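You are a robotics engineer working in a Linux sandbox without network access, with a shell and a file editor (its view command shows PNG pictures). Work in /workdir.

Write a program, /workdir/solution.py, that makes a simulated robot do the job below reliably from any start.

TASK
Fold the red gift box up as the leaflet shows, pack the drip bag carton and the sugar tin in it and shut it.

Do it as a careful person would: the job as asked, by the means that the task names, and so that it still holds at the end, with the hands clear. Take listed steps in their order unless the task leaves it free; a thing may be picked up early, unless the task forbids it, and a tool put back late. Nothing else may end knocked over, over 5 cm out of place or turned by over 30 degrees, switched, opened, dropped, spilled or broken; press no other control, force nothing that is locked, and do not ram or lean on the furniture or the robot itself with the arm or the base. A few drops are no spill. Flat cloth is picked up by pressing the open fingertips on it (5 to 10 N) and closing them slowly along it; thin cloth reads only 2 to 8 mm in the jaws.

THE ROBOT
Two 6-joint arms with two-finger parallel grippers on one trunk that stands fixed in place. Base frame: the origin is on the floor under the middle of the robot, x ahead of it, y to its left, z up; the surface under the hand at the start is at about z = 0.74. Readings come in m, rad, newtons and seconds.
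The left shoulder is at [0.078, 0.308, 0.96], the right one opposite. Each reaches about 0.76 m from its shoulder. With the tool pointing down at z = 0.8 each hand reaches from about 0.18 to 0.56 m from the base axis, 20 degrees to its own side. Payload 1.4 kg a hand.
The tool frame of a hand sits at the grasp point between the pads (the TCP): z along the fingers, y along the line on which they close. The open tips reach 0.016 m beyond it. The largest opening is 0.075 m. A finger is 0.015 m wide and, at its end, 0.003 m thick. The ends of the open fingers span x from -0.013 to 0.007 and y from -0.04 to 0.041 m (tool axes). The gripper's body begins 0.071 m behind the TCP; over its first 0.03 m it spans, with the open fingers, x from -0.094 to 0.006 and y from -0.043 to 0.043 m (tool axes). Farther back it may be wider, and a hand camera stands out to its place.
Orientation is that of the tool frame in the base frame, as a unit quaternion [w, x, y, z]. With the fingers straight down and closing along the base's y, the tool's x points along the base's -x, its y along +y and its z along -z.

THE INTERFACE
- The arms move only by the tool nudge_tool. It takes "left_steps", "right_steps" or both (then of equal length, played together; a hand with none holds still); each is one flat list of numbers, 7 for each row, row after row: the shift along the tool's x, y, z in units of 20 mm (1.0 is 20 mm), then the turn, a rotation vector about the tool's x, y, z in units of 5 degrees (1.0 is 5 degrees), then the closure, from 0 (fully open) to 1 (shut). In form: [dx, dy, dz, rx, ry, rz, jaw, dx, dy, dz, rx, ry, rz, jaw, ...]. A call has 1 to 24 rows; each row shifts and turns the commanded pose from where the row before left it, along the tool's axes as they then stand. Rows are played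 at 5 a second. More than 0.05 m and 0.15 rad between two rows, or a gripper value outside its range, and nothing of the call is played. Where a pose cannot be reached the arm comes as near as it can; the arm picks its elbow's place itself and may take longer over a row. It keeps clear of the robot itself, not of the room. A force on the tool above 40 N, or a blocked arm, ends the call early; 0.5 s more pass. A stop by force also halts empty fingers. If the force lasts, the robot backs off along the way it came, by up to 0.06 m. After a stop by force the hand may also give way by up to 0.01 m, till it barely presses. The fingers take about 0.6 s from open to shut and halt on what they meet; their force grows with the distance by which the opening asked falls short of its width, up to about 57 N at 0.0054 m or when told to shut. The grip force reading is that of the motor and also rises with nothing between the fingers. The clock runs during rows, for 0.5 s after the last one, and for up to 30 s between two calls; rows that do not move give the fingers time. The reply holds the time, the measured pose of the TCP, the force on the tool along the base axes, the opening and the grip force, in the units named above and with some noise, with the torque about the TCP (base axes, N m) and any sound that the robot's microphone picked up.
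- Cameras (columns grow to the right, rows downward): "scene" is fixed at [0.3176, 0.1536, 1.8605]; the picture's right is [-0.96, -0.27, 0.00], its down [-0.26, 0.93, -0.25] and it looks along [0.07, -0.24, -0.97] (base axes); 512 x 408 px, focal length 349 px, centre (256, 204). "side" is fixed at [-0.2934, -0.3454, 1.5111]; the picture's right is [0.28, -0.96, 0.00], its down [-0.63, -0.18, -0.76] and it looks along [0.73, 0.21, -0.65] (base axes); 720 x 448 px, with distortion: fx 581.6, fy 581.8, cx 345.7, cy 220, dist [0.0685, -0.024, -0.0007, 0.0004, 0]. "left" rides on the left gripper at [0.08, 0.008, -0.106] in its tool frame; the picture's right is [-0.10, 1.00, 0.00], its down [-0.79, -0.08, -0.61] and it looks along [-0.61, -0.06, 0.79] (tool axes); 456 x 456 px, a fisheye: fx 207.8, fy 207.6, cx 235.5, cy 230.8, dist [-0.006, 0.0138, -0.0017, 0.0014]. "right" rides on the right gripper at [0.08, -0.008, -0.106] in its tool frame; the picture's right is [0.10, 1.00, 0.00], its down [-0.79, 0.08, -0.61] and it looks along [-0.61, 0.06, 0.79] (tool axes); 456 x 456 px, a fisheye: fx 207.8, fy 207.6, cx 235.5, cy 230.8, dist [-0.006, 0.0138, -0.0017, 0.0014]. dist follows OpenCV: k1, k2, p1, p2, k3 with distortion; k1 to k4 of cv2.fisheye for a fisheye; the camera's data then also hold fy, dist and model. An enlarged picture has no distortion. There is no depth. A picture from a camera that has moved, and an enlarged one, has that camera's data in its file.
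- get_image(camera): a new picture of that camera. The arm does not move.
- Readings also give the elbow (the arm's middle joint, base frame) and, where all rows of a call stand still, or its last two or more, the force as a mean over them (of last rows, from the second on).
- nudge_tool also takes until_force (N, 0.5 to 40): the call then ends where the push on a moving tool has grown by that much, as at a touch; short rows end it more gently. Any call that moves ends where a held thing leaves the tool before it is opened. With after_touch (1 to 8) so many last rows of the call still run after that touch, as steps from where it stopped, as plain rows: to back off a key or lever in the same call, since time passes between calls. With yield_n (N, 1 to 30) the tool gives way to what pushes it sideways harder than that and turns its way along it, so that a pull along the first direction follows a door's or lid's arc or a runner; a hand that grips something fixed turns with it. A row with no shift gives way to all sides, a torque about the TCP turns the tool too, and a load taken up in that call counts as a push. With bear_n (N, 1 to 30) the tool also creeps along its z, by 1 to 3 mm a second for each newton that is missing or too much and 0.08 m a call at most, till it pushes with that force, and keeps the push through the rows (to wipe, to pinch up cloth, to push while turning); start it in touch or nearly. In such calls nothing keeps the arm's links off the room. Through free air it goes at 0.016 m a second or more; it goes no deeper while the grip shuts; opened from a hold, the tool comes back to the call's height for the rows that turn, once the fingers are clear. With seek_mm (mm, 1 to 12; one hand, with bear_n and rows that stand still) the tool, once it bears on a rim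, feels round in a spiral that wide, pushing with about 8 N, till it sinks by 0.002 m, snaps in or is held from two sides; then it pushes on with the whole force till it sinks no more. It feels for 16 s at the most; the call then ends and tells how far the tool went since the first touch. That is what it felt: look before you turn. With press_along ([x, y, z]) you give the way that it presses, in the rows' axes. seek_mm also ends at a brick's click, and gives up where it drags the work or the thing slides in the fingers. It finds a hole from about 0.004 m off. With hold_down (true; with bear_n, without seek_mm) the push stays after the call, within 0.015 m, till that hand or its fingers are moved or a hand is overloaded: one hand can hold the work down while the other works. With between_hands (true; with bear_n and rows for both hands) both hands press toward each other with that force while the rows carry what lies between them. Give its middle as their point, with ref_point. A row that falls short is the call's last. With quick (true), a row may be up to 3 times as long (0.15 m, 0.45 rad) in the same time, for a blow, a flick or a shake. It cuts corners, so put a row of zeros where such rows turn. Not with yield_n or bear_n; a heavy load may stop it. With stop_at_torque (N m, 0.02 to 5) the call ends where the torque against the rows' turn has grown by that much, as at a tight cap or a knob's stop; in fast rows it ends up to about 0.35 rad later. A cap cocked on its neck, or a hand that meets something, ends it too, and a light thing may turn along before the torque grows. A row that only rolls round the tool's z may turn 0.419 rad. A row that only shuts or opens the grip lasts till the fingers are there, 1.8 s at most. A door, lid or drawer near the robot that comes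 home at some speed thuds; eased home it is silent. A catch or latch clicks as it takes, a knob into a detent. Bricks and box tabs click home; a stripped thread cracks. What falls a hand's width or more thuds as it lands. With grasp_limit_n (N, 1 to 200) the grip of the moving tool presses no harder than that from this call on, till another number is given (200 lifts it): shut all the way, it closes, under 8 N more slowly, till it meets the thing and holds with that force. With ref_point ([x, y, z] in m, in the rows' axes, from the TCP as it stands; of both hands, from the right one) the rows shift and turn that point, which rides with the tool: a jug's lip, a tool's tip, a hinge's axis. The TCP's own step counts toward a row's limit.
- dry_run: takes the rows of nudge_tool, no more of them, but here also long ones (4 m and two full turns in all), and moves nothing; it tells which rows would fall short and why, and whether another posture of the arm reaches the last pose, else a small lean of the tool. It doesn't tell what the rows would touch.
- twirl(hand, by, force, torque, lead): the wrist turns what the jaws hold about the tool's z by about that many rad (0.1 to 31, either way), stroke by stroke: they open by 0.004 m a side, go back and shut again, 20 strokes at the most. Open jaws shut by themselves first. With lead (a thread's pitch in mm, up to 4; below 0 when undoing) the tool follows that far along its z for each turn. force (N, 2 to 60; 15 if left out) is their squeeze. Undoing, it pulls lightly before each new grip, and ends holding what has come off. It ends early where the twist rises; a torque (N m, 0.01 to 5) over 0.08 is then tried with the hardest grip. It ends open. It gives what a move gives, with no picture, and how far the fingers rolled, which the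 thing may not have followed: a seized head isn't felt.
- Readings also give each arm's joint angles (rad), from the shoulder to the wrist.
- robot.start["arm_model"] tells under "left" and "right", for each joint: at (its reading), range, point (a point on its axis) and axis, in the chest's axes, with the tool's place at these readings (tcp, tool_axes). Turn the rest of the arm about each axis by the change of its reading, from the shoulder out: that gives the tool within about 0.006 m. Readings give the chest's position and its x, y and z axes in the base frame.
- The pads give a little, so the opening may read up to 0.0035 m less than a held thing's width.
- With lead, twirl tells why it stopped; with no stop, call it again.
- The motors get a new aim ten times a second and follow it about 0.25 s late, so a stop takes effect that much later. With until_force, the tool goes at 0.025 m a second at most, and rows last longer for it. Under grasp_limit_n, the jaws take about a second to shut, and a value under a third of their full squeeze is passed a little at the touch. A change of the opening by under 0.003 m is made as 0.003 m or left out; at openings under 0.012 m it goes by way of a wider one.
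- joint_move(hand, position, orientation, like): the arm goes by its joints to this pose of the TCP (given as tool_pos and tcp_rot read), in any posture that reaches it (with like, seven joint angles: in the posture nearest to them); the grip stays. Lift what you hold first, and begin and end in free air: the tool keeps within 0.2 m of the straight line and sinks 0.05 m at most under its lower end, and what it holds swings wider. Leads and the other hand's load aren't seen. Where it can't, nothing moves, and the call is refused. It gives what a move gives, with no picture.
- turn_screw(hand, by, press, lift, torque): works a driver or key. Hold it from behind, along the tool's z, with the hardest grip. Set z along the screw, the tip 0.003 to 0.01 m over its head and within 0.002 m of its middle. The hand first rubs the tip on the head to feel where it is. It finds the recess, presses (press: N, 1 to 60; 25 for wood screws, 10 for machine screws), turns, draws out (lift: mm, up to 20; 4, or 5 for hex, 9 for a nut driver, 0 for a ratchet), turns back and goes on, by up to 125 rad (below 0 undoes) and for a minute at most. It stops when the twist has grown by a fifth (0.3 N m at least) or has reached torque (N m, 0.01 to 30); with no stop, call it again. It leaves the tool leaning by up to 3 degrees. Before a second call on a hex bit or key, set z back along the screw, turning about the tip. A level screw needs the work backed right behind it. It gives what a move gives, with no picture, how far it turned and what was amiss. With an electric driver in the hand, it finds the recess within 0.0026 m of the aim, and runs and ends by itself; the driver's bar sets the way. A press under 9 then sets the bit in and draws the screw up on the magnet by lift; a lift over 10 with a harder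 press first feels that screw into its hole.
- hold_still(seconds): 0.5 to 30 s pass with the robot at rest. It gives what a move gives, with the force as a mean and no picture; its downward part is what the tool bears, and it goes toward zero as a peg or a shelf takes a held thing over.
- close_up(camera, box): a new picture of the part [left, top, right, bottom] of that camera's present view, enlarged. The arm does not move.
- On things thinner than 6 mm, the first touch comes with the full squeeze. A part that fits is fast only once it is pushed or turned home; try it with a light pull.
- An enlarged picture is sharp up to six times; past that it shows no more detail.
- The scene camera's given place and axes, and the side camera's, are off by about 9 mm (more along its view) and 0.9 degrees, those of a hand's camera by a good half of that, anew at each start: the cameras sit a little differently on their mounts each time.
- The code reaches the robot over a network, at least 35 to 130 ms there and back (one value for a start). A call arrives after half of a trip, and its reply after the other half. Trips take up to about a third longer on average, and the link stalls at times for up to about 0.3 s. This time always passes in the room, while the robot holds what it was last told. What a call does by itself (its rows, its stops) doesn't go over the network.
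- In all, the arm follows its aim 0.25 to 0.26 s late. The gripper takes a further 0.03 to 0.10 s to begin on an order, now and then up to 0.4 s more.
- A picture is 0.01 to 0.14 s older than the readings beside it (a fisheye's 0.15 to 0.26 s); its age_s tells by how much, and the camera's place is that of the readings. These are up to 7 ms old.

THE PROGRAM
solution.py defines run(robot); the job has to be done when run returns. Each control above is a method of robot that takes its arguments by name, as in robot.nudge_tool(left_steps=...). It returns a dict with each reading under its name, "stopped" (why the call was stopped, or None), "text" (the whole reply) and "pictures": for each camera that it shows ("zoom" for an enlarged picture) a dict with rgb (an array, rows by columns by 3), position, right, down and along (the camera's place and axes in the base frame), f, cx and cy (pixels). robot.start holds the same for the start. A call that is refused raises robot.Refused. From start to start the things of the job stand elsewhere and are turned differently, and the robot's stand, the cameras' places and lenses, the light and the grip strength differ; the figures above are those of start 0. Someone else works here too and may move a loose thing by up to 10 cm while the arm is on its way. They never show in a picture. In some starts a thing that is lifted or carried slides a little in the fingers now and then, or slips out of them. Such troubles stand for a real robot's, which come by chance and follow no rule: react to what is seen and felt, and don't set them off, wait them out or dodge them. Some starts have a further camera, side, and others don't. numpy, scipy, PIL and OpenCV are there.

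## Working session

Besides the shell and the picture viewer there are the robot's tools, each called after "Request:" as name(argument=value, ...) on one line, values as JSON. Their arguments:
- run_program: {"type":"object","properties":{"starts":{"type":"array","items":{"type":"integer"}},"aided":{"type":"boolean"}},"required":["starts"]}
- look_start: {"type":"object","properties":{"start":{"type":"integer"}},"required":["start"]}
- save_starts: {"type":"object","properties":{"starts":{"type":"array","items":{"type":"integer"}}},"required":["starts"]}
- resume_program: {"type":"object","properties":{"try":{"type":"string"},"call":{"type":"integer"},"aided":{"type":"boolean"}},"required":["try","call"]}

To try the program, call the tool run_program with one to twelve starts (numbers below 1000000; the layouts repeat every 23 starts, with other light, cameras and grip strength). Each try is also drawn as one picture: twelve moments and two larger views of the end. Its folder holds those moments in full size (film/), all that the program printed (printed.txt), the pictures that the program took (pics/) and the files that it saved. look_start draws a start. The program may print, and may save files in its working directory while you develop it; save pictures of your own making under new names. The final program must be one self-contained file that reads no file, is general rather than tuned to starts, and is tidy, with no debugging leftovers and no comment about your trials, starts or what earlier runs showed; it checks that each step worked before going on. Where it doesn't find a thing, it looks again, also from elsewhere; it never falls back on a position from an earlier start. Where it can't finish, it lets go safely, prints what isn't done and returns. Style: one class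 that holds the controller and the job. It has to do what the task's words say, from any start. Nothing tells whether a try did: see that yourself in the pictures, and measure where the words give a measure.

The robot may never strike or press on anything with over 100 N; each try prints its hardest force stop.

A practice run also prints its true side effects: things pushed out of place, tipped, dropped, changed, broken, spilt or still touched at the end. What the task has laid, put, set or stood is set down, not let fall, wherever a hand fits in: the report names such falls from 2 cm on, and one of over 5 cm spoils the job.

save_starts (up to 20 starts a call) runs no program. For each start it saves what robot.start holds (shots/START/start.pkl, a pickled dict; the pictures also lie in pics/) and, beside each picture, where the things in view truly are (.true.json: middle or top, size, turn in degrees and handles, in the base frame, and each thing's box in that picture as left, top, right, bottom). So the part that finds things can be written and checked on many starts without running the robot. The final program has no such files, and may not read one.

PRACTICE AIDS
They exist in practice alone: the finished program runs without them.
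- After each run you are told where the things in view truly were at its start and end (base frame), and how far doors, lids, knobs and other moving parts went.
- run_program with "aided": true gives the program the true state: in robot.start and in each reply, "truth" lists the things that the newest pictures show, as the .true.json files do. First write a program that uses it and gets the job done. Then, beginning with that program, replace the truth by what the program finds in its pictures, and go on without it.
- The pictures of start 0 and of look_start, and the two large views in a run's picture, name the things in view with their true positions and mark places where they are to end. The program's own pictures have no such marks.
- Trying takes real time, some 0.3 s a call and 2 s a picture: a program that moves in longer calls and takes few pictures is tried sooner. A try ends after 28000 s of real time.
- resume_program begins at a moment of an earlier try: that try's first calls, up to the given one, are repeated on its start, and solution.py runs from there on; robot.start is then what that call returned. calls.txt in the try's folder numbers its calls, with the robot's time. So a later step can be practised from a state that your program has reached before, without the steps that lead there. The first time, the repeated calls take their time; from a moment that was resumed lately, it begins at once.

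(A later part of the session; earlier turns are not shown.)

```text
truly, at the end (base frame, m): red gift box middle [0.405, 0.01, 0.751], turned -89.0 degrees; drip bag carton middle [0.401, 0.007, 0.762], turned -89.0 degrees; red gift box inside top [0.409, 0.01, 0.753], turned -89.0 degrees; sugar tin middle [0.405, 0.013, 0.78], turned 91.0 degrees; red gift box left wall top middle [0.403, 0.1, 0.81], turned to 93.6 degrees (shut 90.0, open 0.0); red gift box right wall top middle [0.406, -0.08, 0.81], turned to 93.6 degrees (shut 90.0, open 0.0); red gift box left front ear middle [0.373, 0.1, 0.78], turned to 89.5 degrees (shut 90.0, open 0.0); red gift box left outer wall middle [0.403, 0.103, 0.781], turned to 89.5 degrees (shut 90.0, open 0.0); red gift box left inner wall middle [0.403, 0.096, 0.781], turned to 85.7 degrees (shut 90.0, open 0.0); red gift box right front ear middle [0.375, -0.081, 0.78], turned to 89.5 degrees (shut 90.0, open 0.0); red gift box left lid wing middle [0.404, 0.091, 0.786], turned to 91.8 degrees (shut 90.0, open 0.0); red gift box right outer wall middle [0.406, -0.084, 0.781], turned to 89.5 degrees (shut 90.0, open 0.0); red gift box left back ear middle [0.433, 0.1, 0.779], turned to 89.5 degrees (shut 90.0, open 0.0); red gift box right inner wall middle [0.406, -0.077, 0.781], turned to 85.7 degrees (shut 90.0, open 0.0); red gift box right lid wing middle [0.406, -0.071, 0.786], turned to 93.1 degrees (shut 90.0, open 0.0); red gift box right back ear middle [0.435, -0.08, 0.779], turned to 89.5 degrees (shut 90.0, open 0.0)
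truly, parts that move: red gift box left outer wall turns from 90 (shut) to 0 (open) degrees: -0 at the start, -0.3 to 90.4 on the way, 89.5 at the end; red gift box left wall top turns from 90 (shut) to 0 (open) degrees: 0 at the start, 0 to 98.2 on the way, 93.6 at the end; red gift box left back ear turns from 90 (shut) to 0 (open) degrees: 0 at the start, -69.6 to 172 on the way, 89.5 at the end; red gift box left inner wall turns from 90 (shut) to 0 (open) degrees: 0 at the start, 0 to 105.5 on the way, 85.7 at the end; red gift box left front ear turns from 90 (shut) to 0 (open) degrees: -0 at the start, -27.9 to 155.1 on the way, 89.5 at the end; red gift box back wall turns from 90 (shut) to 0 (open) degrees: -0 at the start, -0.2 to 158.3 on the way, 91.2 at the end; red gift box left lid wing turns from 90 (shut) to 0 (open) degrees: 0 at the start, -1.3 to 156.8 on the way, 91.8 at the end; red gift box front wall turns from 90 (shut) to 0 (open) degrees: 0 at the start, 0 to 146.8 on the way, 89.2 at the end
The box is folded, packed and shut.

start 233: the program ran to its end; ended at 1517 s after 606 calls; force stops 0; side effects: none; picture: runs/120_start233/film.png
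truly, at the start (base frame, m): red gift box middle [0.42, 0.067, 0.738], turned -150.0 degrees; drip bag carton middle [0.504, 0.302, 0.746], turned -64.0 degrees; red gift box inside top [0.422, 0.063, 0.74], turned -150.0 degrees; sugar tin middle [0.289, -0.351, 0.746], turned 56.0 degrees; red gift box right inner wall middle [0.256, -0.026, 0.738], turned to 0.0 degrees (shut 90.0, open 0.0); red gift box right wall top middle [0.284, -0.01, 0.738], turned to 0.0 degrees (shut 90.0, open 0.0); red gift box right back ear middle [0.362, -0.061, 0.738], turned to 0.0 degrees (shut 90.0, open 0.0); red gift box right outer wall middle [0.313, 0.006, 0.738], turned to -0.0 degrees (shut 90.0, open 0.0); red gift box right lid wing middle [0.412, -0.129, 0.738], turned to 0.0 degrees (shut 90.0, open 0.0); red gift box right front ear middle [0.281, 0.082, 0.738], turned to -0.0 degrees (shut 90.0, open 0.0); red gift box back wall middle [0.461, -0.006, 0.738], turned to -0.0 degrees (shut 90.0, open 0.0); red gift box lid middle [0.502, -0.077, 0.738], turned to -0.0 degrees (shut 90.0, open 0.0); red gift box front wall middle [0.379, 0.139, 0.738], turned to 0.0 degrees (shut 90.0, open 0.0); red gift box tuck flap middle [0.54, -0.145, 0.738], turned to -0.0 degrees (shut 90.0, open 0.0); red gift box left back ear middle [0.559, 0.052, 0.738], turned to 0.0 degrees (shut 90.0, open 0.0); red gift box left lid wing middle [0.592, -0.026, 0.738], turned to 0.0 degrees (shut 90.0, open 0.0)
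truly, at the end (base frame, m): red gift box middle [0.407, 0.001, 0.738], turned -90.0 degrees; drip bag carton middle [0.404, 0.003, 0.749], turned -90.0 degrees; red gift box inside top [0.411, 0.001, 0.74], turned -90.0 degrees; sugar tin middle [0.406, 0.001, 0.767], turned -89.0 degrees; red gift box right wall top middle [0.407, -0.089, 0.797], turned to 93.6 degrees (shut 90.0, open 0.0); red gift box left wall top middle [0.407, 0.091, 0.797], turned to 92.7 degrees (shut 90.0, open 0.0); red gift box right front ear middle [0.377, -0.089, 0.767], turned to 89.5 degrees (shut 90.0, open 0.0); red gift box right outer wall middle [0.407, -0.092, 0.768], turned to 89.5 degrees (shut 90.0, open 0.0); red gift box left front ear middle [0.377, 0.091, 0.767], turned to 89.5 degrees (shut 90.0, open 0.0); red gift box left outer wall middle [0.407, 0.095, 0.768], turned to 89.5 degrees (shut 90.0, open 0.0); red gift box right inner wall middle [0.407, -0.085, 0.768], turned to 85.7 degrees (shut 90.0, open 0.0); red gift box right lid wing middle [0.408, -0.08, 0.773], turned to 91.2 degrees (shut 90.0, open 0.0); red gift box right back ear middle [0.437, -0.089, 0.766], turned to 89.5 degrees (shut 90.0, open 0.0); red gift box left inner wall middle [0.407, 0.087, 0.768], turned to 86.6 degrees (shut 90.0, open 0.0); red gift box left lid wing middle [0.408, 0.082, 0.773], turned to 93.3 degrees (shut 90.0, open 0.0); red gift box left back ear middle [0.437, 0.091, 0.766], turned to 89.5 degrees (shut 90.0, open 0.0)
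truly, parts that move: red gift box right inner wall turns from 90 (shut) to 0 (open) degrees: 0 at the start, 0 to 107.4 on the way, 85.7 at the end; red gift box right wall top turns from 90 (shut) to 0 (open) degrees: 0 at the start, 0 to 98.4 on the way, 93.6 at the end; red gift box right back ear turns from 90 (shut) to 0 (open) degrees: 0 at the start, -75.3 to 153.1 on the way, 89.5 at the end; red gift box right outer wall turns from 90 (shut) to 0 (open) degrees: -0 at the start, -0.1 to 90.4 on the way, 89.5 at the end; red gift box right lid wing turns from 90 (shut) to 0 (open) degrees: 0 at the start, 0 to 155.9 on the way, 91.2 at the end; red gift box right front ear turns from 90 (shut) to 0 (open) degrees: -0 at the start, -28.8 to 158.6 on the way, 89.5 at the end; red gift box back wall turns from 90 (shut) to 0 (open) degrees: -0 at the start, -0.2 to 160.1 on the way, 91.2 at the end; red gift box lid turns from 90 (shut) to 0 (open) degrees: -0 at the start, -65 to 91.3 on the way, 91.3 at the end
The box is folded, packed and shut.

start 234: the program ran to its end; ended at 1588 s after 640 calls; force stops 0; side effects: none; picture: runs/120_start234/film.png
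truly, at the start (base frame, m): red gift box middle [0.344, 0.077, 0.733], turned -51.0 degrees; drip bag carton middle [0.375, 0.367, 0.741], turned -17.0 degrees; red gift box inside top [0.347, 0.08, 0.735], turned -51.0 degrees; sugar tin middle [0.5, -0.23, 0.741], turned -4.0 degrees; red gift box right front ear middle [0.353, -0.063, 0.733], turned to -0.0 degrees (shut 90.0, open 0.0); red gift box front wall middle [0.28, 0.024, 0.733], turned to 0.0 degrees (shut 90.0, open 0.0); red gift box right outer wall middle [0.422, -0.018, 0.733], turned to -0.0 degrees (shut 90.0, open 0.0); red gift box left back ear middle [0.336, 0.217, 0.733], turned to 0.0 degrees (shut 90.0, open 0.0); red gift box right wall top middle [0.443, -0.043, 0.733], turned to 0.0 degrees (shut 90.0, open 0.0); red gift box left lid wing middle [0.407, 0.262, 0.733], turned to 0.0 degrees (shut 90.0, open 0.0); red gift box right inner wall middle [0.463, -0.068, 0.733], turned to 0.0 degrees (shut 90.0, open 0.0); red gift box left outer wall middle [0.266, 0.172, 0.733], turned to -0.0 degrees (shut 90.0, open 0.0); red gift box left wall top middle [0.245, 0.198, 0.733], turned to 0.0 degrees (shut 90.0, open 0.0); red gift box back wall middle [0.409, 0.13, 0.733], turned to -0.0 degrees (shut 90.0, open 0.0); red gift box lid middle [0.472, 0.182, 0.733], turned to -0.0 degrees (shut 90.0, open 0.0); red gift box left inner wall middle [0.225, 0.223, 0.733], turned to 0.0 degrees (shut 90.0, open 0.0)
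truly, at the end (base frame, m): red gift box middle [0.407, 0.008, 0.733], turned -89.0 degrees; drip bag carton middle [0.405, 0.004, 0.744], turned -88.0 degrees; red gift box inside top [0.411, 0.008, 0.735], turned -89.0 degrees; sugar tin middle [0.405, 0.007, 0.762], turned 91.0 degrees; red gift box left wall top middle [0.405, 0.098, 0.792], turned to 93.6 degrees (shut 90.0, open 0.0); red gift box right wall top middle [0.409, -0.082, 0.792], turned to 93.5 degrees (shut 90.0, open 0.0); red gift box left front ear middle [0.374, 0.097, 0.762], turned to 89.5 degrees (shut 90.0, open 0.0); red gift box left outer wall middle [0.405, 0.102, 0.763], turned to 89.5 degrees (shut 90.0, open 0.0); red gift box right front ear middle [0.378, -0.083, 0.762], turned to 89.5 degrees (shut 90.0, open 0.0); red gift box left inner wall middle [0.405, 0.094, 0.763], turned to 85.7 degrees (shut 90.0, open 0.0); red gift box right outer wall middle [0.409, -0.085, 0.763], turned to 89.5 degrees (shut 90.0, open 0.0); red gift box left lid wing middle [0.406, 0.089, 0.768], turned to 92.6 degrees (shut 90.0, open 0.0); red gift box left back ear middle [0.435, 0.099, 0.761], turned to 89.5 degrees (shut 90.0, open 0.0); red gift box right inner wall middle [0.409, -0.078, 0.763], turned to 85.8 degrees (shut 90.0, open 0.0); red gift box right lid wing middle [0.409, -0.073, 0.768], turned to 91.6 degrees (shut 90.0, open 0.0); red gift box right back ear middle [0.438, -0.081, 0.761], turned to 89.5 degrees (shut 90.0, open 0.0)
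truly, parts that move: red gift box right front ear turns from 90 (shut) to 0 (open) degrees: -0 at the start, -29.3 to 157.3 on the way, 89.5 at the end; red gift box front wall turns from 90 (shut) to 0 (open) degrees: 0 at the start, 0 to 147.3 on the way, 89.2 at the end; red gift box right outer wall turns from 90 (shut) to 0 (open) degrees: -0 at the start, -0.2 to 90.4 on the way, 89.5 at the end; red gift box left back ear turns from 90 (shut) to 0 (open) degrees: 0 at the start, -76 to 151.4 on the way, 89.5 at the end; red gift box right wall top turns from 90 (shut) to 0 (open) degrees: 0 at the start, 0 to 98.2 on the way, 93.5 at the end; red gift box left lid wing turns from 90 (shut) to 0 (open) degrees: 0 at the start, 0 to 158.2 on the way, 92.6 at the end; red gift box right inner wall turns from 90 (shut) to 0 (open) degrees: 0 at the start, 0 to 105.7 on the way, 85.8 at the end; red gift box left outer wall turns from 90 (shut) to 0 (open) degrees: -0 at the start, -0.3 to 90.4 on the way, 89.5 at the end
The box is folded, packed and shut.

start 235: the program ran to its end; ended at 1717 s after 693 calls; force stops 0; side effects: none; picture: runs/120_start235/film.png
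truly, at the start (base frame, m): red gift box middle [0.436, -0.041, 0.737], turned -61.0 degrees; drip bag carton middle [0.412, 0.249, 0.745], turned -156.0 degrees; red gift box inside top [0.44, -0.039, 0.739], turned -61.0 degrees; sugar tin middle [0.654, -0.212, 0.745], turned 38.0 degrees; red gift box left inner wall middle [0.345, 0.124, 0.737], turned to 0.0 degrees (shut 90.0, open 0.0); red gift box left wall top middle [0.361, 0.096, 0.737], turned to 0.0 degrees (shut 90.0, open 0.0); red gift box left outer wall middle [0.377, 0.067, 0.737], turned to -0.0 degrees (shut 90.0, open 0.0); red gift box left front ear middle [0.31, 0.019, 0.737], turned to -0.0 degrees (shut 90.0, open 0.0); red gift box left back ear middle [0.453, 0.099, 0.737], turned to 0.0 degrees (shut 90.0, open 0.0); red gift box left lid wing middle [0.531, 0.13, 0.737], turned to 0.0 degrees (shut 90.0, open 0.0); red gift box front wall middle [0.364, -0.081, 0.737], turned to 0.0 degrees (shut 90.0, open 0.0); red gift box back wall middle [0.51, 0.0, 0.737], turned to -0.0 degrees (shut 90.0, open 0.0); red gift box lid middle [0.581, 0.04, 0.737], turned to -0.0 degrees (shut 90.0, open 0.0); red gift box right front ear middle [0.42, -0.18, 0.737], turned to -0.0 degrees (shut 90.0, open 0.0); red gift box tuck flap middle [0.65, 0.077, 0.737], turned to -0.0 degrees (shut 90.0, open 0.0); red gift box right outer wall middle [0.496, -0.148, 0.737], turned to -0.0 degrees (shut 90.0, open 0.0)
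truly, at the end (base frame, m): red gift box middle [0.413, -0.005, 0.737], turned -85.0 degrees; drip bag carton middle [0.41, -0.004, 0.748], turned 95.0 degrees; red gift box inside top [0.417, -0.004, 0.739], turned -85.0 degrees; sugar tin middle [0.412, -0.008, 0.766], turned 95.0 degrees; red gift box left wall top middle [0.405, 0.085, 0.796], turned to 92.6 degrees (shut 90.0, open 0.0); red gift box right wall top middle [0.421, -0.095, 0.796], turned to 93.1 degrees (shut 90.0, open 0.0); red gift box right front ear middle [0.391, -0.097, 0.766], turned to 89.5 degrees (shut 90.0, open 0.0); red gift box left outer wall middle [0.404, 0.088, 0.767], turned to 89.5 degrees (shut 90.0, open 0.0); red gift box left front ear middle [0.374, 0.082, 0.766], turned to 89.5 degrees (shut 90.0, open 0.0); red gift box right outer wall middle [0.422, -0.098, 0.767], turned to 89.5 degrees (shut 90.0, open 0.0); red gift box left inner wall middle [0.405, 0.081, 0.767], turned to 86.7 degrees (shut 90.0, open 0.0); red gift box left lid wing middle [0.406, 0.076, 0.772], turned to 92.3 degrees (shut 90.0, open 0.0); red gift box left back ear middle [0.434, 0.088, 0.765], turned to 89.5 degrees (shut 90.0, open 0.0); red gift box right inner wall middle [0.421, -0.091, 0.767], turned to 86.2 degrees (shut 90.0, open 0.0); red gift box right lid wing middle [0.421, -0.086, 0.772], turned to 91.4 degrees (shut 90.0, open 0.0); red gift box right back ear middle [0.451, -0.092, 0.765], turned to 89.5 degrees (shut 90.0, open 0.0)
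truly, parts that move: red gift box left inner wall turns from 90 (shut) to 0 (open) degrees: 0 at the start, 0 to 134.4 on the way, 86.7 at the end; red gift box left wall top turns from 90 (shut) to 0 (open) degrees: 0 at the start, 0 to 94 on the way, 92.6 at the end; red gift box left outer wall turns from 90 (shut) to 0 (open) degrees: -0 at the start, -0.3 to 90.5 on the way, 89.5 at the end; red gift box left front ear turns from 90 (shut) to 0 (open) degrees: -0 at the start, -27.9 to 154.9 on the way, 89.5 at the end; red gift box left back ear turns from 90 (shut) to 0 (open) degrees: 0 at the start, -73.8 to 152 on the way, 89.5 at the end; red gift box left lid wing turns from 90 (shut) to 0 (open) degrees: 0 at the start, -0.6 to 157.7 on the way, 92.3 at the end; red gift box front wall turns from 90 (shut) to 0 (open) degrees: 0 at the start, 0 to 146.9 on the way, 89.2 at the end; red gift box back wall turns from 90 (shut) to 0 (open) degrees: -0 at the start, -0.1 to 159.6 on the way, 91.2 at the end
folding the left side: the tabs are not home
The box is folded, packed and shut.

start 236: the program ran to its end; ended at 1609 s after 636 calls; force stops 0; side effects: none; picture: runs/120_start236/film.png
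truly, at the start (base frame, m): red gift box middle [0.525, -0.054, 0.741], turned 65.0 degrees; drip bag carton middle [0.443, 0.302, 0.749], turned 60.0 degrees; red gift box inside top [0.521, -0.052, 0.743], turned 65.0 degrees; sugar tin middle [0.522, -0.341, 0.749], turned 30.0 degrees; red gift box tuck flap middle [0.304, 0.05, 0.741], turned to -0.0 degrees (shut 90.0, open 0.0); red gift box left inner wall middle [0.444, -0.224, 0.741], turned to 0.0 degrees (shut 90.0, open 0.0); red gift box lid middle [0.375, 0.017, 0.741], turned to -0.0 degrees (shut 90.0, open 0.0); red gift box right lid wing middle [0.419, 0.111, 0.741], turned to 0.0 degrees (shut 90.0, open 0.0); red gift box left wall top middle [0.458, -0.195, 0.741], turned to 0.0 degrees (shut 90.0, open 0.0); red gift box left outer wall middle [0.472, -0.165, 0.741], turned to -0.0 degrees (shut 90.0, open 0.0); red gift box left back ear middle [0.402, -0.122, 0.741], turned to 0.0 degrees (shut 90.0, open 0.0); red gift box back wall middle [0.449, -0.018, 0.741], turned to -0.0 degrees (shut 90.0, open 0.0); red gift box left lid wing middle [0.33, -0.077, 0.741], turned to 0.0 degrees (shut 90.0, open 0.0); red gift box right back ear middle [0.499, 0.084, 0.741], turned to 0.0 degrees (shut 90.0, open 0.0); red gift box left front ear middle [0.55, -0.192, 0.741], turned to -0.0 degrees (shut 90.0, open 0.0); red gift box right outer wall middle [0.577, 0.057, 0.741], turned to -0.0 degrees (shut 90.0, open 0.0)
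truly, at the end (base frame, m): red gift box middle [0.412, -0.006, 0.741], turned -90.0 degrees; drip bag carton middle [0.411, -0.005, 0.752], turned -90.0 degrees; red gift box inside top [0.416, -0.006, 0.743], turned -90.0 degrees; sugar tin middle [0.411, -0.004, 0.77], turned 90.0 degrees; red gift box right wall top middle [0.412, -0.096, 0.8], turned to 93.6 degrees (shut 90.0, open 0.0); red gift box left wall top middle [0.412, 0.085, 0.8], turned to 93.5 degrees (shut 90.0, open 0.0); red gift box right front ear middle [0.381, -0.096, 0.77], turned to 89.5 degrees (shut 90.0, open 0.0); red gift box right outer wall middle [0.412, -0.099, 0.771], turned to 89.5 degrees (shut 90.0, open 0.0); red gift box left front ear middle [0.382, 0.085, 0.77], turned to 89.5 degrees (shut 90.0, open 0.0); red gift box left outer wall middle [0.412, 0.088, 0.771], turned to 89.5 degrees (shut 90.0, open 0.0); red gift box right inner wall middle [0.412, -0.092, 0.771], turned to 85.7 degrees (shut 90.0, open 0.0); red gift box left inner wall middle [0.412, 0.081, 0.771], turned to 85.8 degrees (shut 90.0, open 0.0); red gift box right lid wing middle [0.413, -0.085, 0.777], turned to 96.6 degrees (shut 90.0, open 0.0); red gift box left lid wing middle [0.413, 0.076, 0.777], turned to 91.5 degrees (shut 90.0, open 0.0); red gift box right back ear middle [0.442, -0.096, 0.769], turned to 89.5 degrees (shut 90.0, open 0.0); red gift box left back ear middle [0.442, 0.085, 0.769], turned to 89.5 degrees (shut 90.0, open 0.0)
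truly, parts that move: red gift box tuck flap turns from 90 (shut) to 0 (open) degrees: -0 at the start, -3.9 to 122.8 on the way, 88.2 at the end; red gift box left inner wall turns from 90 (shut) to 0 (open) degrees: 0 at the start, 0 to 110.9 on the way, 85.8 at the end; red gift box lid turns from 90 (shut) to 0 (open) degrees: -0 at the start, -66.5 to 91.3 on the way, 91.3 at the end; red gift box right lid wing turns from 90 (shut) to 0 (open) degrees: 0 at the start, 0 to 166.9 on the way, 96.6 at the end; red gift box left wall top turns from 90 (shut) to 0 (open) degrees: 0 at the start, 0 to 94.9 on the way, 93.5 at the end; red gift box left outer wall turns from 90 (shut) to 0 (open) degrees: -0 at the start, -0.3 to 90.4 on the way, 89.5 at the end; red gift box left back ear turns from 90 (shut) to 0 (open) degrees: 0 at the start, -73.8 to 151.6 on the way, 89.5 at the end; red gift box back wall turns from 90 (shut) to 0 (open) degrees: -0 at the start, -0.2 to 159.6 on the way, 91.2 at the end
The box is folded, packed and shut.

start 237: the program ran to its end; ended at 1601 s after 633 calls; force stops 0; side effects: none; picture: runs/120_start237/film.png
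truly, at the start (base frame, m): red gift box middle [0.482, -0.034, 0.732], turned -168.0 degrees; drip bag carton middle [0.461, 0.22, 0.74], turned -179.0 degrees; red gift box inside top [0.483, -0.038, 0.734], turned -168.0 degrees; sugar tin middle [0.384, -0.451, 0.74], turned -155.0 degrees; red gift box right inner wall middle [0.298, -0.073, 0.732], turned to 0.0 degrees (shut 90.0, open 0.0); red gift box right back ear middle [0.388, -0.138, 0.732], turned to 0.0 degrees (shut 90.0, open 0.0); red gift box right wall top middle [0.329, -0.066, 0.732], turned to 0.0 degrees (shut 90.0, open 0.0); red gift box right outer wall middle [0.361, -0.06, 0.732], turned to -0.0 degrees (shut 90.0, open 0.0); red gift box right lid wing middle [0.415, -0.218, 0.732], turned to 0.0 degrees (shut 90.0, open 0.0); red gift box right front ear middle [0.354, 0.023, 0.732], turned to -0.0 degrees (shut 90.0, open 0.0); red gift box back wall middle [0.499, -0.116, 0.732], turned to -0.0 degrees (shut 90.0, open 0.0); red gift box lid middle [0.516, -0.196, 0.732], turned to -0.0 degrees (shut 90.0, open 0.0); red gift box front wall middle [0.464, 0.047, 0.732], turned to 0.0 degrees (shut 90.0, open 0.0); red gift box tuck flap middle [0.532, -0.272, 0.732], turned to -0.0 degrees (shut 90.0, open 0.0); red gift box left back ear middle [0.61, -0.091, 0.732], turned to 0.0 degrees (shut 90.0, open 0.0); red gift box left lid wing middle [0.618, -0.175, 0.732], turned to 0.0 degrees (shut 90.0, open 0.0)
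truly, at the end (base frame, m): red gift box middle [0.412, -0.008, 0.732], turned -91.0 degrees; drip bag carton middle [0.409, -0.011, 0.743], turned 89.0 degrees; red gift box inside top [0.416, -0.008, 0.734], turned -91.0 degrees; sugar tin middle [0.418, 0.016, 0.761], turned -96.0 degrees; red gift box right wall top middle [0.41, -0.098, 0.791], turned to 93.6 degrees (shut 90.0, open 0.0); red gift box right front ear middle [0.38, -0.098, 0.761], turned to 89.5 degrees (shut 90.0, open 0.0); red gift box right outer wall middle [0.41, -0.102, 0.762], turned to 89.5 degrees (shut 90.0, open 0.0); red gift box left wall top middle [0.413, 0.082, 0.791], turned to 92.7 degrees (shut 90.0, open 0.0); red gift box right inner wall middle [0.411, -0.095, 0.762], turned to 85.7 degrees (shut 90.0, open 0.0); red gift box right lid wing middle [0.411, -0.089, 0.767], turned to 92.7 degrees (shut 90.0, open 0.0); red gift box right back ear middle [0.44, -0.099, 0.76], turned to 89.5 degrees (shut 90.0, open 0.0); red gift box left front ear middle [0.383, 0.082, 0.761], turned to 89.5 degrees (shut 90.0, open 0.0); red gift box left outer wall middle [0.413, 0.085, 0.762], turned to 89.5 degrees (shut 90.0, open 0.0); red gift box left inner wall middle [0.413, 0.078, 0.762], turned to 86.6 degrees (shut 90.0, open 0.0); red gift box left lid wing middle [0.414, 0.073, 0.767], turned to 92.2 degrees (shut 90.0, open 0.0); red gift box left back ear middle [0.443, 0.081, 0.76], turned to 89.5 degrees (shut 90.0, open 0.0)
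truly, parts that move: red gift box right inner wall turns from 90 (shut) to 0 (open) degrees: 0 at the start, 0 to 106.2 on the way, 85.7 at the end; red gift box right back ear turns from 90 (shut) to 0 (open) degrees: 0 at the start, -75.6 to 151.9 on the way, 89.5 at the end; red gift box right wall top turns from 90 (shut) to 0 (open) degrees: 0 at the start, 0 to 98.5 on the way, 93.6 at the end; red gift box right outer wall turns from 90 (shut) to 0 (open) degrees: -0 at the start, -0.1 to 90.4 on the way, 89.5 at the end; red gift box right lid wing turns from 90 (shut) to 0 (open) degrees: 0 at the start, 0 to 158.4 on the way, 92.7 at the end; red gift box right front ear turns from 90 (shut) to 0 (open) degrees: -0 at the start, -30.5 to 158.2 on the way, 89.5 at the end; red gift box back wall turns from 90 (shut) to 0 (open) degrees: -0 at the start, -0.2 to 160.2 on the way, 91.2 at the end; red gift box lid turns from 90 (shut) to 0 (open) degrees: -0 at the start, -64.5 to 91.3 on the way, 91.3 at the end
The box is folded, packed and shut.

start 238: the program ran to its end; ended at 1854 s after 729 calls; force stops 0; side effects: none; picture: runs/120_start238/film.png
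truly, at the start (base frame, m): red gift box middle [0.482, -0.076, 0.75], turned 70.0 degrees; drip bag carton middle [0.408, 0.232, 0.757], turned -128.0 degrees; red gift box inside top [0.478, -0.075, 0.751], turned 70.0 degrees; sugar tin middle [0.644, -0.37, 0.757], turned 164.0 degrees; red gift box tuck flap middle [0.253, 0.007, 0.75], turned to -0.0 degrees (shut 90.0, open 0.0); red gift box lid middle [0.326, -0.02, 0.75], turned to -0.0 degrees (shut 90.0, open 0.0); red gift box right lid wing middle [0.361, 0.078, 0.75], turned to 0.0 degrees (shut 90.0, open 0.0); red gift box back wall middle [0.403, -0.048, 0.75], turned to -0.0 degrees (shut 90.0, open 0.0); red gift box left lid wing middle [0.291, -0.117, 0.75], turned to 0.0 degrees (shut 90.0, open 0.0); red gift box right back ear middle [0.443, 0.059, 0.75], turned to 0.0 degrees (shut 90.0, open 0.0); red gift box left back ear middle [0.366, -0.155, 0.75], turned to 0.0 degrees (shut 90.0, open 0.0); red gift box right outer wall middle [0.524, 0.039, 0.75], turned to -0.0 degrees (shut 90.0, open 0.0); red gift box right wall top middle [0.535, 0.07, 0.75], turned to 0.0 degrees (shut 90.0, open 0.0); red gift box right inner wall middle [0.546, 0.101, 0.75], turned to 0.0 degrees (shut 90.0, open 0.0); red gift box left inner wall middle [0.418, -0.253, 0.75], turned to 0.0 degrees (shut 90.0, open 0.0); red gift box left outer wall middle [0.44, -0.192, 0.75], turned to -0.0 degrees (shut 90.0, open 0.0)
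truly, at the end (base frame, m): red gift box middle [0.407, 0.002, 0.75], turned -89.0 degrees; drip bag carton middle [0.405, 0.0, 0.76], turned 91.0 degrees; red gift box inside top [0.411, 0.002, 0.751], turned -89.0 degrees; sugar tin middle [0.406, 0.004, 0.778], turned -89.0 degrees; red gift box left wall top middle [0.405, 0.092, 0.808], turned to 93.6 degrees (shut 90.0, open 0.0); red gift box right wall top middle [0.408, -0.088, 0.808], turned to 93.2 degrees (shut 90.0, open 0.0); red gift box left front ear middle [0.375, 0.092, 0.778], turned to 89.5 degrees (shut 90.0, open 0.0); red gift box right front ear middle [0.378, -0.088, 0.778], turned to 89.5 degrees (shut 90.0, open 0.0); red gift box left outer wall middle [0.405, 0.096, 0.779], turned to 89.5 degrees (shut 90.0, open 0.0); red gift box right outer wall middle [0.408, -0.091, 0.779], turned to 89.5 degrees (shut 90.0, open 0.0); red gift box left inner wall middle [0.405, 0.089, 0.779], turned to 85.7 degrees (shut 90.0, open 0.0); red gift box right inner wall middle [0.408, -0.084, 0.779], turned to 86.1 degrees (shut 90.0, open 0.0); red gift box left lid wing middle [0.406, 0.084, 0.785], turned to 91.7 degrees (shut 90.0, open 0.0); red gift box right lid wing middle [0.409, -0.079, 0.785], turned to 92.6 degrees (shut 90.0, open 0.0); red gift box left back ear middle [0.435, 0.093, 0.777], turned to 89.5 degrees (shut 90.0, open 0.0); red gift box right back ear middle [0.438, -0.087, 0.777], turned to 89.5 degrees (shut 90.0, open 0.0)
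truly, parts that move: red gift box tuck flap turns from 90 (shut) to 0 (open) degrees: -0 at the start, -4 to 124.8 on the way, 88.3 at the end; red gift box lid turns from 90 (shut) to 0 (open) degrees: -0 at the start, -66.7 to 91.3 on the way, 91.3 at the end; red gift box right lid wing turns from 90 (shut) to 0 (open) degrees: 0 at the start, 0 to 158.2 on the way, 92.6 at the end; red gift box back wall turns from 90 (shut) to 0 (open) degrees: -0 at the start, -0.2 to 159.8 on the way, 91.2 at the end; red gift box left lid wing turns from 90 (shut) to 0 (open) degrees: 0 at the start, 0 to 156.5 on the way, 91.7 at the end; red gift box right back ear turns from 90 (shut) to 0 (open) degrees: 0 at the start, -74.6 to 151.2 on the way, 89.5 at the end; red gift box left back ear turns from 90 (shut) to 0 (open) degrees: 0 at the start, -74.6 to 151.9 on the way, 89.5 at the end; red gift box right outer wall turns from 90 (shut) to 0 (open) degrees: -0 at the start, -0.3 to 90.5 on the way, 89.5 at the end
folding the right side: the tabs are not home
The box is folded, packed and shut.

start 239: the program ran to its end; ended at 1580 s after 623 calls; force stops 0; side effects: none; picture: runs/120_start239/film.png
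truly, at the start (base frame, m): red gift box middle [0.378, 0.035, 0.742], turned -80.0 degrees; drip bag carton middle [0.293, 0.413, 0.749], turned 19.0 degrees; red gift box inside top [0.382, 0.035, 0.743], turned -80.0 degrees; sugar tin middle [0.476, -0.268, 0.749], turned 172.0 degrees; red gift box right front ear middle [0.317, -0.092, 0.742], turned to -0.0 degrees (shut 90.0, open 0.0); red gift box right outer wall middle [0.4, -0.086, 0.742], turned to -0.0 degrees (shut 90.0, open 0.0); red gift box right wall top middle [0.406, -0.119, 0.742], turned to 0.0 degrees (shut 90.0, open 0.0); red gift box front wall middle [0.296, 0.02, 0.742], turned to 0.0 degrees (shut 90.0, open 0.0); red gift box right inner wall middle [0.412, -0.15, 0.742], turned to 0.0 degrees (shut 90.0, open 0.0); red gift box right back ear middle [0.479, -0.062, 0.742], turned to 0.0 degrees (shut 90.0, open 0.0); red gift box left front ear middle [0.276, 0.132, 0.742], turned to -0.0 degrees (shut 90.0, open 0.0); red gift box left wall top middle [0.35, 0.188, 0.742], turned to 0.0 degrees (shut 90.0, open 0.0); red gift box left inner wall middle [0.344, 0.22, 0.742], turned to 0.0 degrees (shut 90.0, open 0.0); red gift box back wall middle [0.46, 0.05, 0.742], turned to -0.0 degrees (shut 90.0, open 0.0); red gift box left outer wall middle [0.355, 0.156, 0.742], turned to -0.0 degrees (shut 90.0, open 0.0); red gift box left back ear middle [0.438, 0.161, 0.742], turned to 0.0 degrees (shut 90.0, open 0.0)
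truly, at the end (base frame, m): red gift box middle [0.408, 0.003, 0.742], turned -90.0 degrees; drip bag carton middle [0.405, -0.002, 0.752], turned -90.0 degrees; red gift box inside top [0.412, 0.003, 0.743], turned -90.0 degrees; sugar tin middle [0.406, 0.001, 0.77], turned -90.0 degrees; red gift box left wall top middle [0.407, 0.093, 0.801], turned to 93.6 degrees (shut 90.0, open 0.0); red gift box right wall top middle [0.408, -0.087, 0.801], turned to 93.4 degrees (shut 90.0, open 0.0); red gift box left front ear middle [0.377, 0.093, 0.77], turned to 89.5 degrees (shut 90.0, open 0.0); red gift box left outer wall middle [0.407, 0.097, 0.772], turned to 89.5 degrees (shut 90.0, open 0.0); red gift box right front ear middle [0.377, -0.087, 0.77], turned to 89.5 degrees (shut 90.0, open 0.0); red gift box right outer wall middle [0.408, -0.09, 0.772], turned to 89.5 degrees (shut 90.0, open 0.0); red gift box left inner wall middle [0.407, 0.089, 0.771], turned to 85.7 degrees (shut 90.0, open 0.0); red gift box right inner wall middle [0.408, -0.083, 0.772], turned to 85.9 degrees (shut 90.0, open 0.0); red gift box left lid wing middle [0.408, 0.084, 0.777], turned to 93.0 degrees (shut 90.0, open 0.0); red gift box right lid wing middle [0.409, -0.078, 0.777], turned to 92.2 degrees (shut 90.0, open 0.0); red gift box left back ear middle [0.437, 0.093, 0.77], turned to 89.5 degrees (shut 90.0, open 0.0); red gift box right back ear middle [0.438, -0.087, 0.77], turned to 89.5 degrees (shut 90.0, open 0.0)
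truly, parts that move: red gift box right front ear turns from 90 (shut) to 0 (open) degrees: -0 at the start, -27.9 to 158.2 on the way, 89.5 at the end; red gift box right outer wall turns from 90 (shut) to 0 (open) degrees: -0 at the start, -0.1 to 90.4 on the way, 89.5 at the end; red gift box right wall top turns from 90 (shut) to 0 (open) degrees: 0 at the start, 0 to 98.6 on the way, 93.4 at the end; red gift box front wall turns from 90 (shut) to 0 (open) degrees: 0 at the start, 0 to 146.9 on the way, 89.2 at the end; red gift box right inner wall turns from 90 (shut) to 0 (open) degrees: 0 at the start, 0 to 108.6 on the way, 85.9 at the end; red gift box right back ear turns from 90 (shut) to 0 (open) degrees: 0 at the start, -74.1 to 151.8 on the way, 89.5 at the end; red gift box left front ear turns from 90 (shut) to 0 (open) degrees: -0 at the start, -27.9 to 155.1 on the way, 89.5 at the end; red gift box left wall top turns from 90 (shut) to 0 (open) degrees: 0 at the start, 0 to 98.8 on the way, 93.6 at the end
The box is folded, packed and shut.

start 240: the program ran to its end; ended at 1600 s after 630 calls; force stops 0; side effects: none; picture: runs/120_start240/film.png
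truly, at the start (base frame, m): red gift box middle [0.391, 0.075, 0.748], turned -156.0 degrees; drip bag carton middle [0.296, 0.277, 0.755], turned -76.0 degrees; red gift box inside top [0.393, 0.071, 0.749], turned -156.0 degrees; sugar tin middle [0.332, -0.326, 0.755], turned 20.0 degrees; red gift box right lid wing middle [0.366, -0.119, 0.748], turned to 0.0 degrees (shut 90.0, open 0.0); red gift box right back ear middle [0.322, -0.047, 0.748], turned to 0.0 degrees (shut 90.0, open 0.0); red gift box front wall middle [0.357, 0.15, 0.748], turned to 0.0 degrees (shut 90.0, open 0.0); red gift box left front ear middle [0.46, 0.196, 0.748], turned to -0.0 degrees (shut 90.0, open 0.0); red gift box right front ear middle [0.254, 0.102, 0.748], turned to -0.0 degrees (shut 90.0, open 0.0); red gift box right wall top middle [0.249, 0.01, 0.748], turned to 0.0 degrees (shut 90.0, open 0.0); red gift box right inner wall middle [0.22, -0.003, 0.748], turned to 0.0 degrees (shut 90.0, open 0.0); red gift box right outer wall middle [0.279, 0.024, 0.748], turned to -0.0 degrees (shut 90.0, open 0.0); red gift box lid middle [0.46, -0.076, 0.748], turned to -0.0 degrees (shut 90.0, open 0.0); red gift box back wall middle [0.426, -0.002, 0.748], turned to -0.0 degrees (shut 90.0, open 0.0); red gift box tuck flap middle [0.492, -0.147, 0.748], turned to -0.0 degrees (shut 90.0, open 0.0); red gift box left outer wall middle [0.503, 0.126, 0.748], turned to -0.0 degrees (shut 90.0, open 0.0)
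truly, at the end (base frame, m): red gift box middle [0.406, -0.004, 0.748], turned -91.0 degrees; drip bag carton middle [0.403, -0.004, 0.758], turned -91.0 degrees; red gift box inside top [0.41, -0.004, 0.749], turned -91.0 degrees; sugar tin middle [0.404, -0.002, 0.776], turned 91.0 degrees; red gift box right wall top middle [0.405, -0.094, 0.807], turned to 93.4 degrees (shut 90.0, open 0.0); red gift box left wall top middle [0.407, 0.086, 0.807], turned to 93.6 degrees (shut 90.0, open 0.0); red gift box right front ear middle [0.374, -0.094, 0.776], turned to 89.5 degrees (shut 90.0, open 0.0); red gift box right outer wall middle [0.405, -0.098, 0.778], turned to 89.5 degrees (shut 90.0, open 0.0); red gift box right inner wall middle [0.405, -0.091, 0.778], turned to 85.9 degrees (shut 90.0, open 0.0); red gift box left front ear middle [0.376, 0.086, 0.776], turned to 89.5 degrees (shut 90.0, open 0.0); red gift box right lid wing middle [0.406, -0.084, 0.783], turned to 95.8 degrees (shut 90.0, open 0.0); red gift box left outer wall middle [0.407, 0.089, 0.778], turned to 89.5 degrees (shut 90.0, open 0.0); red gift box right back ear middle [0.434, -0.095, 0.776], turned to 89.5 degrees (shut 90.0, open 0.0); red gift box left inner wall middle [0.407, 0.082, 0.777], turned to 85.7 degrees (shut 90.0, open 0.0); red gift box left lid wing middle [0.408, 0.077, 0.783], turned to 91.9 degrees (shut 90.0, open 0.0); red gift box left back ear middle [0.436, 0.085, 0.776], turned to 89.5 degrees (shut 90.0, open 0.0)
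truly, parts that move: red gift box right lid wing turns from 90 (shut) to 0 (open) degrees: 0 at the start, 0 to 163.6 on the way, 95.8 at the end; red gift box right back ear turns from 90 (shut) to 0 (open) degrees: 0 at the start, -74.1 to 157 on the way, 89.5 at the end; red gift box front wall turns from 90 (shut) to 0 (open) degrees: 0 at the start, 0 to 145.6 on the way, 89.2 at the end; red gift box left front ear turns from 90 (shut) to 0 (open) degrees: -0 at the start, -25.7 to 155.1 on the way, 89.5 at the end; red gift box right front ear turns from 90 (shut) to 0 (open) degrees: -0 at the start, -25.7 to 158.4 on the way, 89.5 at the end; red gift box right wall top turns from 90 (shut) to 0 (open) degrees: 0 at the start, 0 to 98.3 on the way, 93.4 at the end; red gift box right inner wall turns from 90 (shut) to 0 (open) degrees: 0 at the start, 0 to 99.7 on the way, 85.9 at the end; red gift box right outer wall turns from 90 (shut) to 0 (open) degrees: -0 at the start, -0.1 to 90.4 on the way, 89.5 at the end
The box is folded, packed and shut.

start 241: the program ran to its end; ended at 1674 s after 643 calls; force stops 0; side effects: none; picture: runs/120_start241/film.png
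truly, at the start (base frame, m): red gift box middle [0.494, 0.01, 0.739], turned 45.0 degrees; drip bag carton middle [0.363, 0.36, 0.746], turned 77.0 degrees; red gift box inside top [0.491, 0.013, 0.74], turned 45.0 degrees; sugar tin middle [0.417, -0.281, 0.746], turned -50.0 degrees; red gift box tuck flap middle [0.323, 0.183, 0.739], turned to -0.0 degrees (shut 90.0, open 0.0); red gift box left inner wall middle [0.36, -0.122, 0.739], turned to 0.0 degrees (shut 90.0, open 0.0); red gift box left wall top middle [0.383, -0.099, 0.739], turned to 0.0 degrees (shut 90.0, open 0.0); red gift box lid middle [0.378, 0.128, 0.739], turned to -0.0 degrees (shut 90.0, open 0.0); red gift box left outer wall middle [0.407, -0.076, 0.739], turned to -0.0 degrees (shut 90.0, open 0.0); red gift box left back ear middle [0.356, -0.011, 0.739], turned to 0.0 degrees (shut 90.0, open 0.0); red gift box right lid wing middle [0.451, 0.201, 0.739], turned to 0.0 degrees (shut 90.0, open 0.0); red gift box left lid wing middle [0.304, 0.055, 0.739], turned to 0.0 degrees (shut 90.0, open 0.0); red gift box left front ear middle [0.471, -0.128, 0.739], turned to -0.0 degrees (shut 90.0, open 0.0); red gift box back wall middle [0.435, 0.07, 0.739], turned to -0.0 degrees (shut 90.0, open 0.0); red gift box right back ear middle [0.517, 0.149, 0.739], turned to 0.0 degrees (shut 90.0, open 0.0); red gift box front wall middle [0.553, -0.049, 0.739], turned to 0.0 degrees (shut 90.0, open 0.0)
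truly, at the end (base frame, m): red gift box middle [0.419, 0.003, 0.739], turned -91.0 degrees; drip bag carton middle [0.417, 0.002, 0.749], turned -91.0 degrees; red gift box inside top [0.423, 0.003, 0.74], turned -91.0 degrees; sugar tin middle [0.417, 0.004, 0.767], turned 89.0 degrees; red gift box left lid wing middle [0.452, 0.084, 0.851], turned to 91.9 degrees (shut 90.0, open 0.0); red gift box left wall top middle [0.42, 0.093, 0.798], turned to 93.6 degrees (shut 90.0, open 0.0); red gift box right lid wing middle [0.451, -0.078, 0.851], turned to 92.0 degrees (shut 90.0, open 0.0); red gift box right wall top middle [0.418, -0.087, 0.798], turned to 93.6 degrees (shut 90.0, open 0.0); red gift box left front ear middle [0.389, 0.094, 0.767], turned to 89.5 degrees (shut 90.0, open 0.0); red gift box left outer wall middle [0.42, 0.097, 0.769], turned to 89.5 degrees (shut 90.0, open 0.0); red gift box left inner wall middle [0.42, 0.09, 0.769], turned to 85.7 degrees (shut 90.0, open 0.0); red gift box right front ear middle [0.388, -0.087, 0.767], turned to 89.5 degrees (shut 90.0, open 0.0); red gift box right outer wall middle [0.418, -0.09, 0.769], turned to 89.5 degrees (shut 90.0, open 0.0); red gift box left back ear middle [0.45, 0.093, 0.767], turned to 89.5 degrees (shut 90.0, open 0.0); red gift box right inner wall middle [0.418, -0.083, 0.769], turned to 85.7 degrees (shut 90.0, open 0.0); red gift box right back ear middle [0.449, -0.087, 0.767], turned to 89.5 degrees (shut 90.0, open 0.0)
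truly, parts that move: red gift box tuck flap turns from 90 (shut) to 0 (open) degrees: -0 at the start, -4.7 to 97.2 on the way, 55.9 at the end; red gift box left inner wall turns from 90 (shut) to 0 (open) degrees: 0 at the start, 0 to 111.3 on the way, 85.7 at the end; red gift box left wall top turns from 90 (shut) to 0 (open) degrees: 0 at the start, 0 to 98.5 on the way, 93.6 at the end; red gift box lid turns from 90 (shut) to 0 (open) degrees: -0 at the start, -65.1 to 27.1 on the way, 1.1 at the end; red gift box left outer wall turns from 90 (shut) to 0 (open) degrees: -0 at the start, -0.2 to 90.4 on the way, 89.5 at the end; red gift box left back ear turns from 90 (shut) to 0 (open) degrees: 0 at the start, -72.5 to 153.4 on the way, 89.5 at the end; red gift box right lid wing turns from 90 (shut) to 0 (open) degrees: 0 at the start, 0 to 157.2 on the way, 92 at the end; red gift box left lid wing turns from 90 (shut) to 0 (open) degrees: 0 at the start, 0 to 157 on the way, 91.9 at the end
Not finished (the box was not found): the lid is not shut
```

```bash
cd /workdir; cat src/f_look.py; tail -22 runs/120_start241/calls.txt | cut -c1-160; ls runs/120_start241/pics | tail -24
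```

```text
    # ------------------------------------------------------------ looking

    def enlarged(self, camera, view, pixel, half):
        height, width = view.image.shape[:2]
        half = min(half, height / 2 - 1)
        u, v = np.clip(pixel, half, [width - half, height - half])
        frame = [int(u - half), int(v - half), int(u + half), int(v + half)]
        return make_view(self.robot.close_up(camera=camera, box=frame)['pictures']['zoom'])

    def view_from(self, arm, p=None, radius=0):
        """A picture of a hand's camera or, with no arm, of the scene camera: all of it, or enlarged around a point."""
        if arm:
            camera, lens, given = arm.name, arm.view, self.read_pose(arm)[1] @ arm.camera[1]
            place, turn = camera_pose(arm, self.links(arm, arm.force), arm.errors)
        else:
            camera, lens, given = 'scene', self.scene, self.scene.R
            place, turn = lens.p + self.scene_errors[:3], rot(self.scene_errors[3:]) @ given
        if p is None:
            view = make_view(self.robot.get_image(camera=camera)['pictures'][camera])
        else:
            pixel = through_lens(lens, (p - place) @ turn)
            view = self.enlarged(camera, lens, pixel, radius * lens.focus[0] / norm(p - place))
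        view.p, view.R = place, turn @ given.T @ view.R
        view.spread = camera_spread(1, .3) if arm else camera_spread(.5, .02)
        return view

    def find_blank(self):
        for _ in range(3):
            score, x, y, yaw = search_blank(self.view_from(None), self.box['z'])
            if score > .5:
                self.box.update(x=x, y=y, yaw=yaw)
                view = self.view_from(None, self.at(0, 70), 260)
                self.box = fit_box(self.box, dict(x=20, y=20, yaw=10), [view])[0]
                self.seen = dict(self.box)
                return view
            self.hover(*HOVERS[0])
        raise Trouble('the flat box was not found')

    def look(self):
        """Finds anew where the box is and how far its creases are folded, whether or not the last step has worked."""
        def fit(guess, loose):
            free = [name for name, panel in list(PANELS.items())[1:]
                    if not (is_shut(guess) if carries('lid', panel.parent) else name.split()[0] in self.latched)]
            return fit_folded(guess, views, [name for name in free if name in loose], free)

        def views_around(box):
            points = rims(frames(box))[0]
            middle = (points.min(0) + points.max(0)) / 2
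            radius = max(norm(points - middle).max(), 150) + 25
            return [self.view_from(arm, middle, radius) for arm in (None, *self.arms)]

        self.wait(.5)
        loose = [name for name in PANELS if self.box[name] != self.seen[name]]
        guesses = [{**self.box, **{name: self.box[name] + share * (self.seen[name] - self.box[name]) for name in loose}}
                   for share in (0, .5, 1)]
        if is_shut(self.box):
            guesses.append({**self.box, **AJAR})
        for _ in range(3):
            views = views_around(guesses[0])
            _, box = max((fit(guess, loose) for guess in guesses), key=lambda result: result[0])
            odd = mismatch(box, views[0])
            if odd < 5:
                break
            overview = self.view_from(None, self.at(0, 0), 450)
            guesses, loose = [scan_pose(guess, overview, 90) for guess in (box, self.box, self.seen)], PANELS
        if odd > 60 and edge_support(views[0], frames(box)).mean() < .55:
            raise Trouble('the box was not found')
        self.box, self.seen = box, dict(box)

    def follow_box(self):
        """Finds how far the box has slid under the hands."""
        view, spread = self.view_from(None, self.at(0, 0, 60), 175), dict(x=4, y=4, yaw=2, lid=8, tuck=15)
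        self.box = fit_box(self.box, spread, [view], (20, 12, 7, 4, 3, 2), find_edges)[0]

    def calibrate(self, stations):
        """Learns how the arms and cameras are off, by looking at the flat blank from several stations."""
        for _ in range(3):
            view = self.find_blank()
            view.spread = camera_spread(15, 1.5)
            session = SimpleNamespace(box=dict(self.box), sights=[], shift=np.zeros(3))
            session.sights.append((None, view, fit_box(self.box, {}, [view], (5, 3, 2))[1]))
            self.sessions.append(session)
            middle = np.clip(self.at(0, 60), [390, -50, 0], [440, 50, 1000])
            for arm in self.arms:
                for x, y, z, camera, toward, lean in stations:
                    R = tool(camera * arm.sign, toward * arm.sign, lean)
                    self.move(arm, way(middle + [x, y * arm.sign, z], R, WIDE, step=40))
                    self.sight_blank(arm, session)
                self.park(arm)
                self.sight_blank(arm, session)
            before = dict(self.box)
            self.find_blank()
            if sum(norm(self.at(0, y) - self.at(0, y, box=before)) for y in (0, 200)) < 6:
                return
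            self.sessions.pop()
        raise Trouble('the flat box does not lie still')

    def sight_blank(self, arm, session):
        self.wait(.5)
        view = self.view_from(arm)
        view.links = self.links(arm)
        if len(arm.sightings) < 3:
            zoom = self.enlarged(arm.name, arm.view, through_lens(arm.view, -arm.camera[0] @ arm.camera[1]),
                                 .45 * arm.view.focus[0])
            ends = find_finger_ends(zoom, arm.camera, self.gap(arm))
            if ends is not None:
                arm.sightings.append((zoom, self.gap(arm), ends))
        turn = rz(session.box['yaw'] - self.box['yaw'])
        view.p, view.R = self.at(0, 0, box=session.box) + turn @ (view.p - self.at(0, 0)), turn @ view.R
        view.spread = camera_spread(15, 4)
        doubt = fit_box(session.box, {}, [view], (35, 28, 20, 14, 9, 5, 3, 2))[1]
        if view.support > 70:
            session.sights.append((arm, view, doubt + np.diag(camera_spread(.4, .1) ** 2)))
            self.adjust()

    def adjust(self):
        """Finds the errors of both arms and of the scene camera, and the table's height, that explain all sights."""
        size = len(ERROR_SPREAD)
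        spread = np.r_[ERROR_SPREAD, ERROR_SPREAD, camera_spread(12, .9), 15, [50] * 3 * len(self.sessions)]
        whiten = {id(view): np.linalg.inv(np.linalg.cholesky(doubt))
                  for session in self.sessions for _, view, doubt in session.sights}

        def unpack(scaled):
            left, right, scene, height, shifts = np.split(scaled * spread, [size, 2 * size, 2 * size + 6, 2 * size + 7])
            return {'left': left, 'right': right}, scene, 741.5 + height[0], shifts.reshape(-1, 3)

        def misfit(scaled):
            errors, scene, z, shifts = unpack(scaled)
            groups = []
            for session, (x, y, yaw) in zip(self.sessions, shifts):
                origin, back = self.at(0, 0, box=session.box), rz(-yaw)
                for arm, view, _ in session.sights:
                    p, R = (camera_pose(arm, view.links, errors[arm.name]) if arm else
                            (self.scene.p + scene[:3], rot(scene[3:]) @ self.scene.R))
                    p = origin + back @ (p - [origin[0] + x, origin[1] + y, z])
                    groups.append(whiten[id(view)] @ np.r_[p - view.p, rotvec(back @ R @ view.R.T)])
            for arm in self.arms:
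                p, R = arm.camera[0] + errors[arm.name][14:], rot(errors[arm.name][11:14]) @ arm.camera[1]
                groups += [(through_lens(zoom, (finger_ends(gap) - p) @ R) - ends).ravel()
                           for zoom, gap, ends in arm.sightings]
            return np.concatenate([group / (1 + group @ group / 16) ** .3 for group in groups] + [scaled])

        guess = np.r_[self.left.errors, self.right.errors, self.scene_errors, self.box['z'] - 741.5,
                      np.concatenate([session.shift for session in self.sessions])]
        errors, self.scene_errors, z, shifts = unpack(least_squares(misfit, guess / spread, ftol=1e-3, max_nfev=25).x)
        self.left.errors, self.right.errors = errors['left'], errors['right']
        for session, shift in zip(self.sessions, shifts):
            session.shift = shift
        self.box.update({key: session.box[key] + change for key, change in zip(('x', 'y', 'yaw'), shift)}, z=z)
622 1624.2 s nudge_tool
623 1628.4 s nudge_tool
624 1633.9 s nudge_tool
625 1639.8 s nudge_tool
626 1644.4 s nudge_tool
627 1645.5 s hold_still
628 1645.7 s close_up
629 1645.8 s close_up
630 1646.0 s close_up
631 1649.5 s close_up
632 1650.3 s close_up
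633 1650.4 s close_up
634 1650.6 s close_up
635 1659.0 s close_up
636 1659.8 s close_up
637 1659.9 s close_up
638 1660.1 s close_up
639 1668.4 s close_up
640 1670.5 s nudge_tool
641 1671.9 s nudge_tool
642 1672.7 s joint_move
643 1673.6 s joint_move
685_zoom.json
685_zoom.png
686_zoom.json
686_zoom.png
687_zoom.json
687_zoom.png
688_zoom.json
688_zoom.png
689_zoom.json
689_zoom.png
690_zoom.json
690_zoom.png
691_zoom.json
691_zoom.png
692_zoom.json
692_zoom.png
693_zoom.json
693_zoom.png
694_zoom.json
694_zoom.png
695_zoom.json
695_zoom.png
696_zoom.json
696_zoom.png
```

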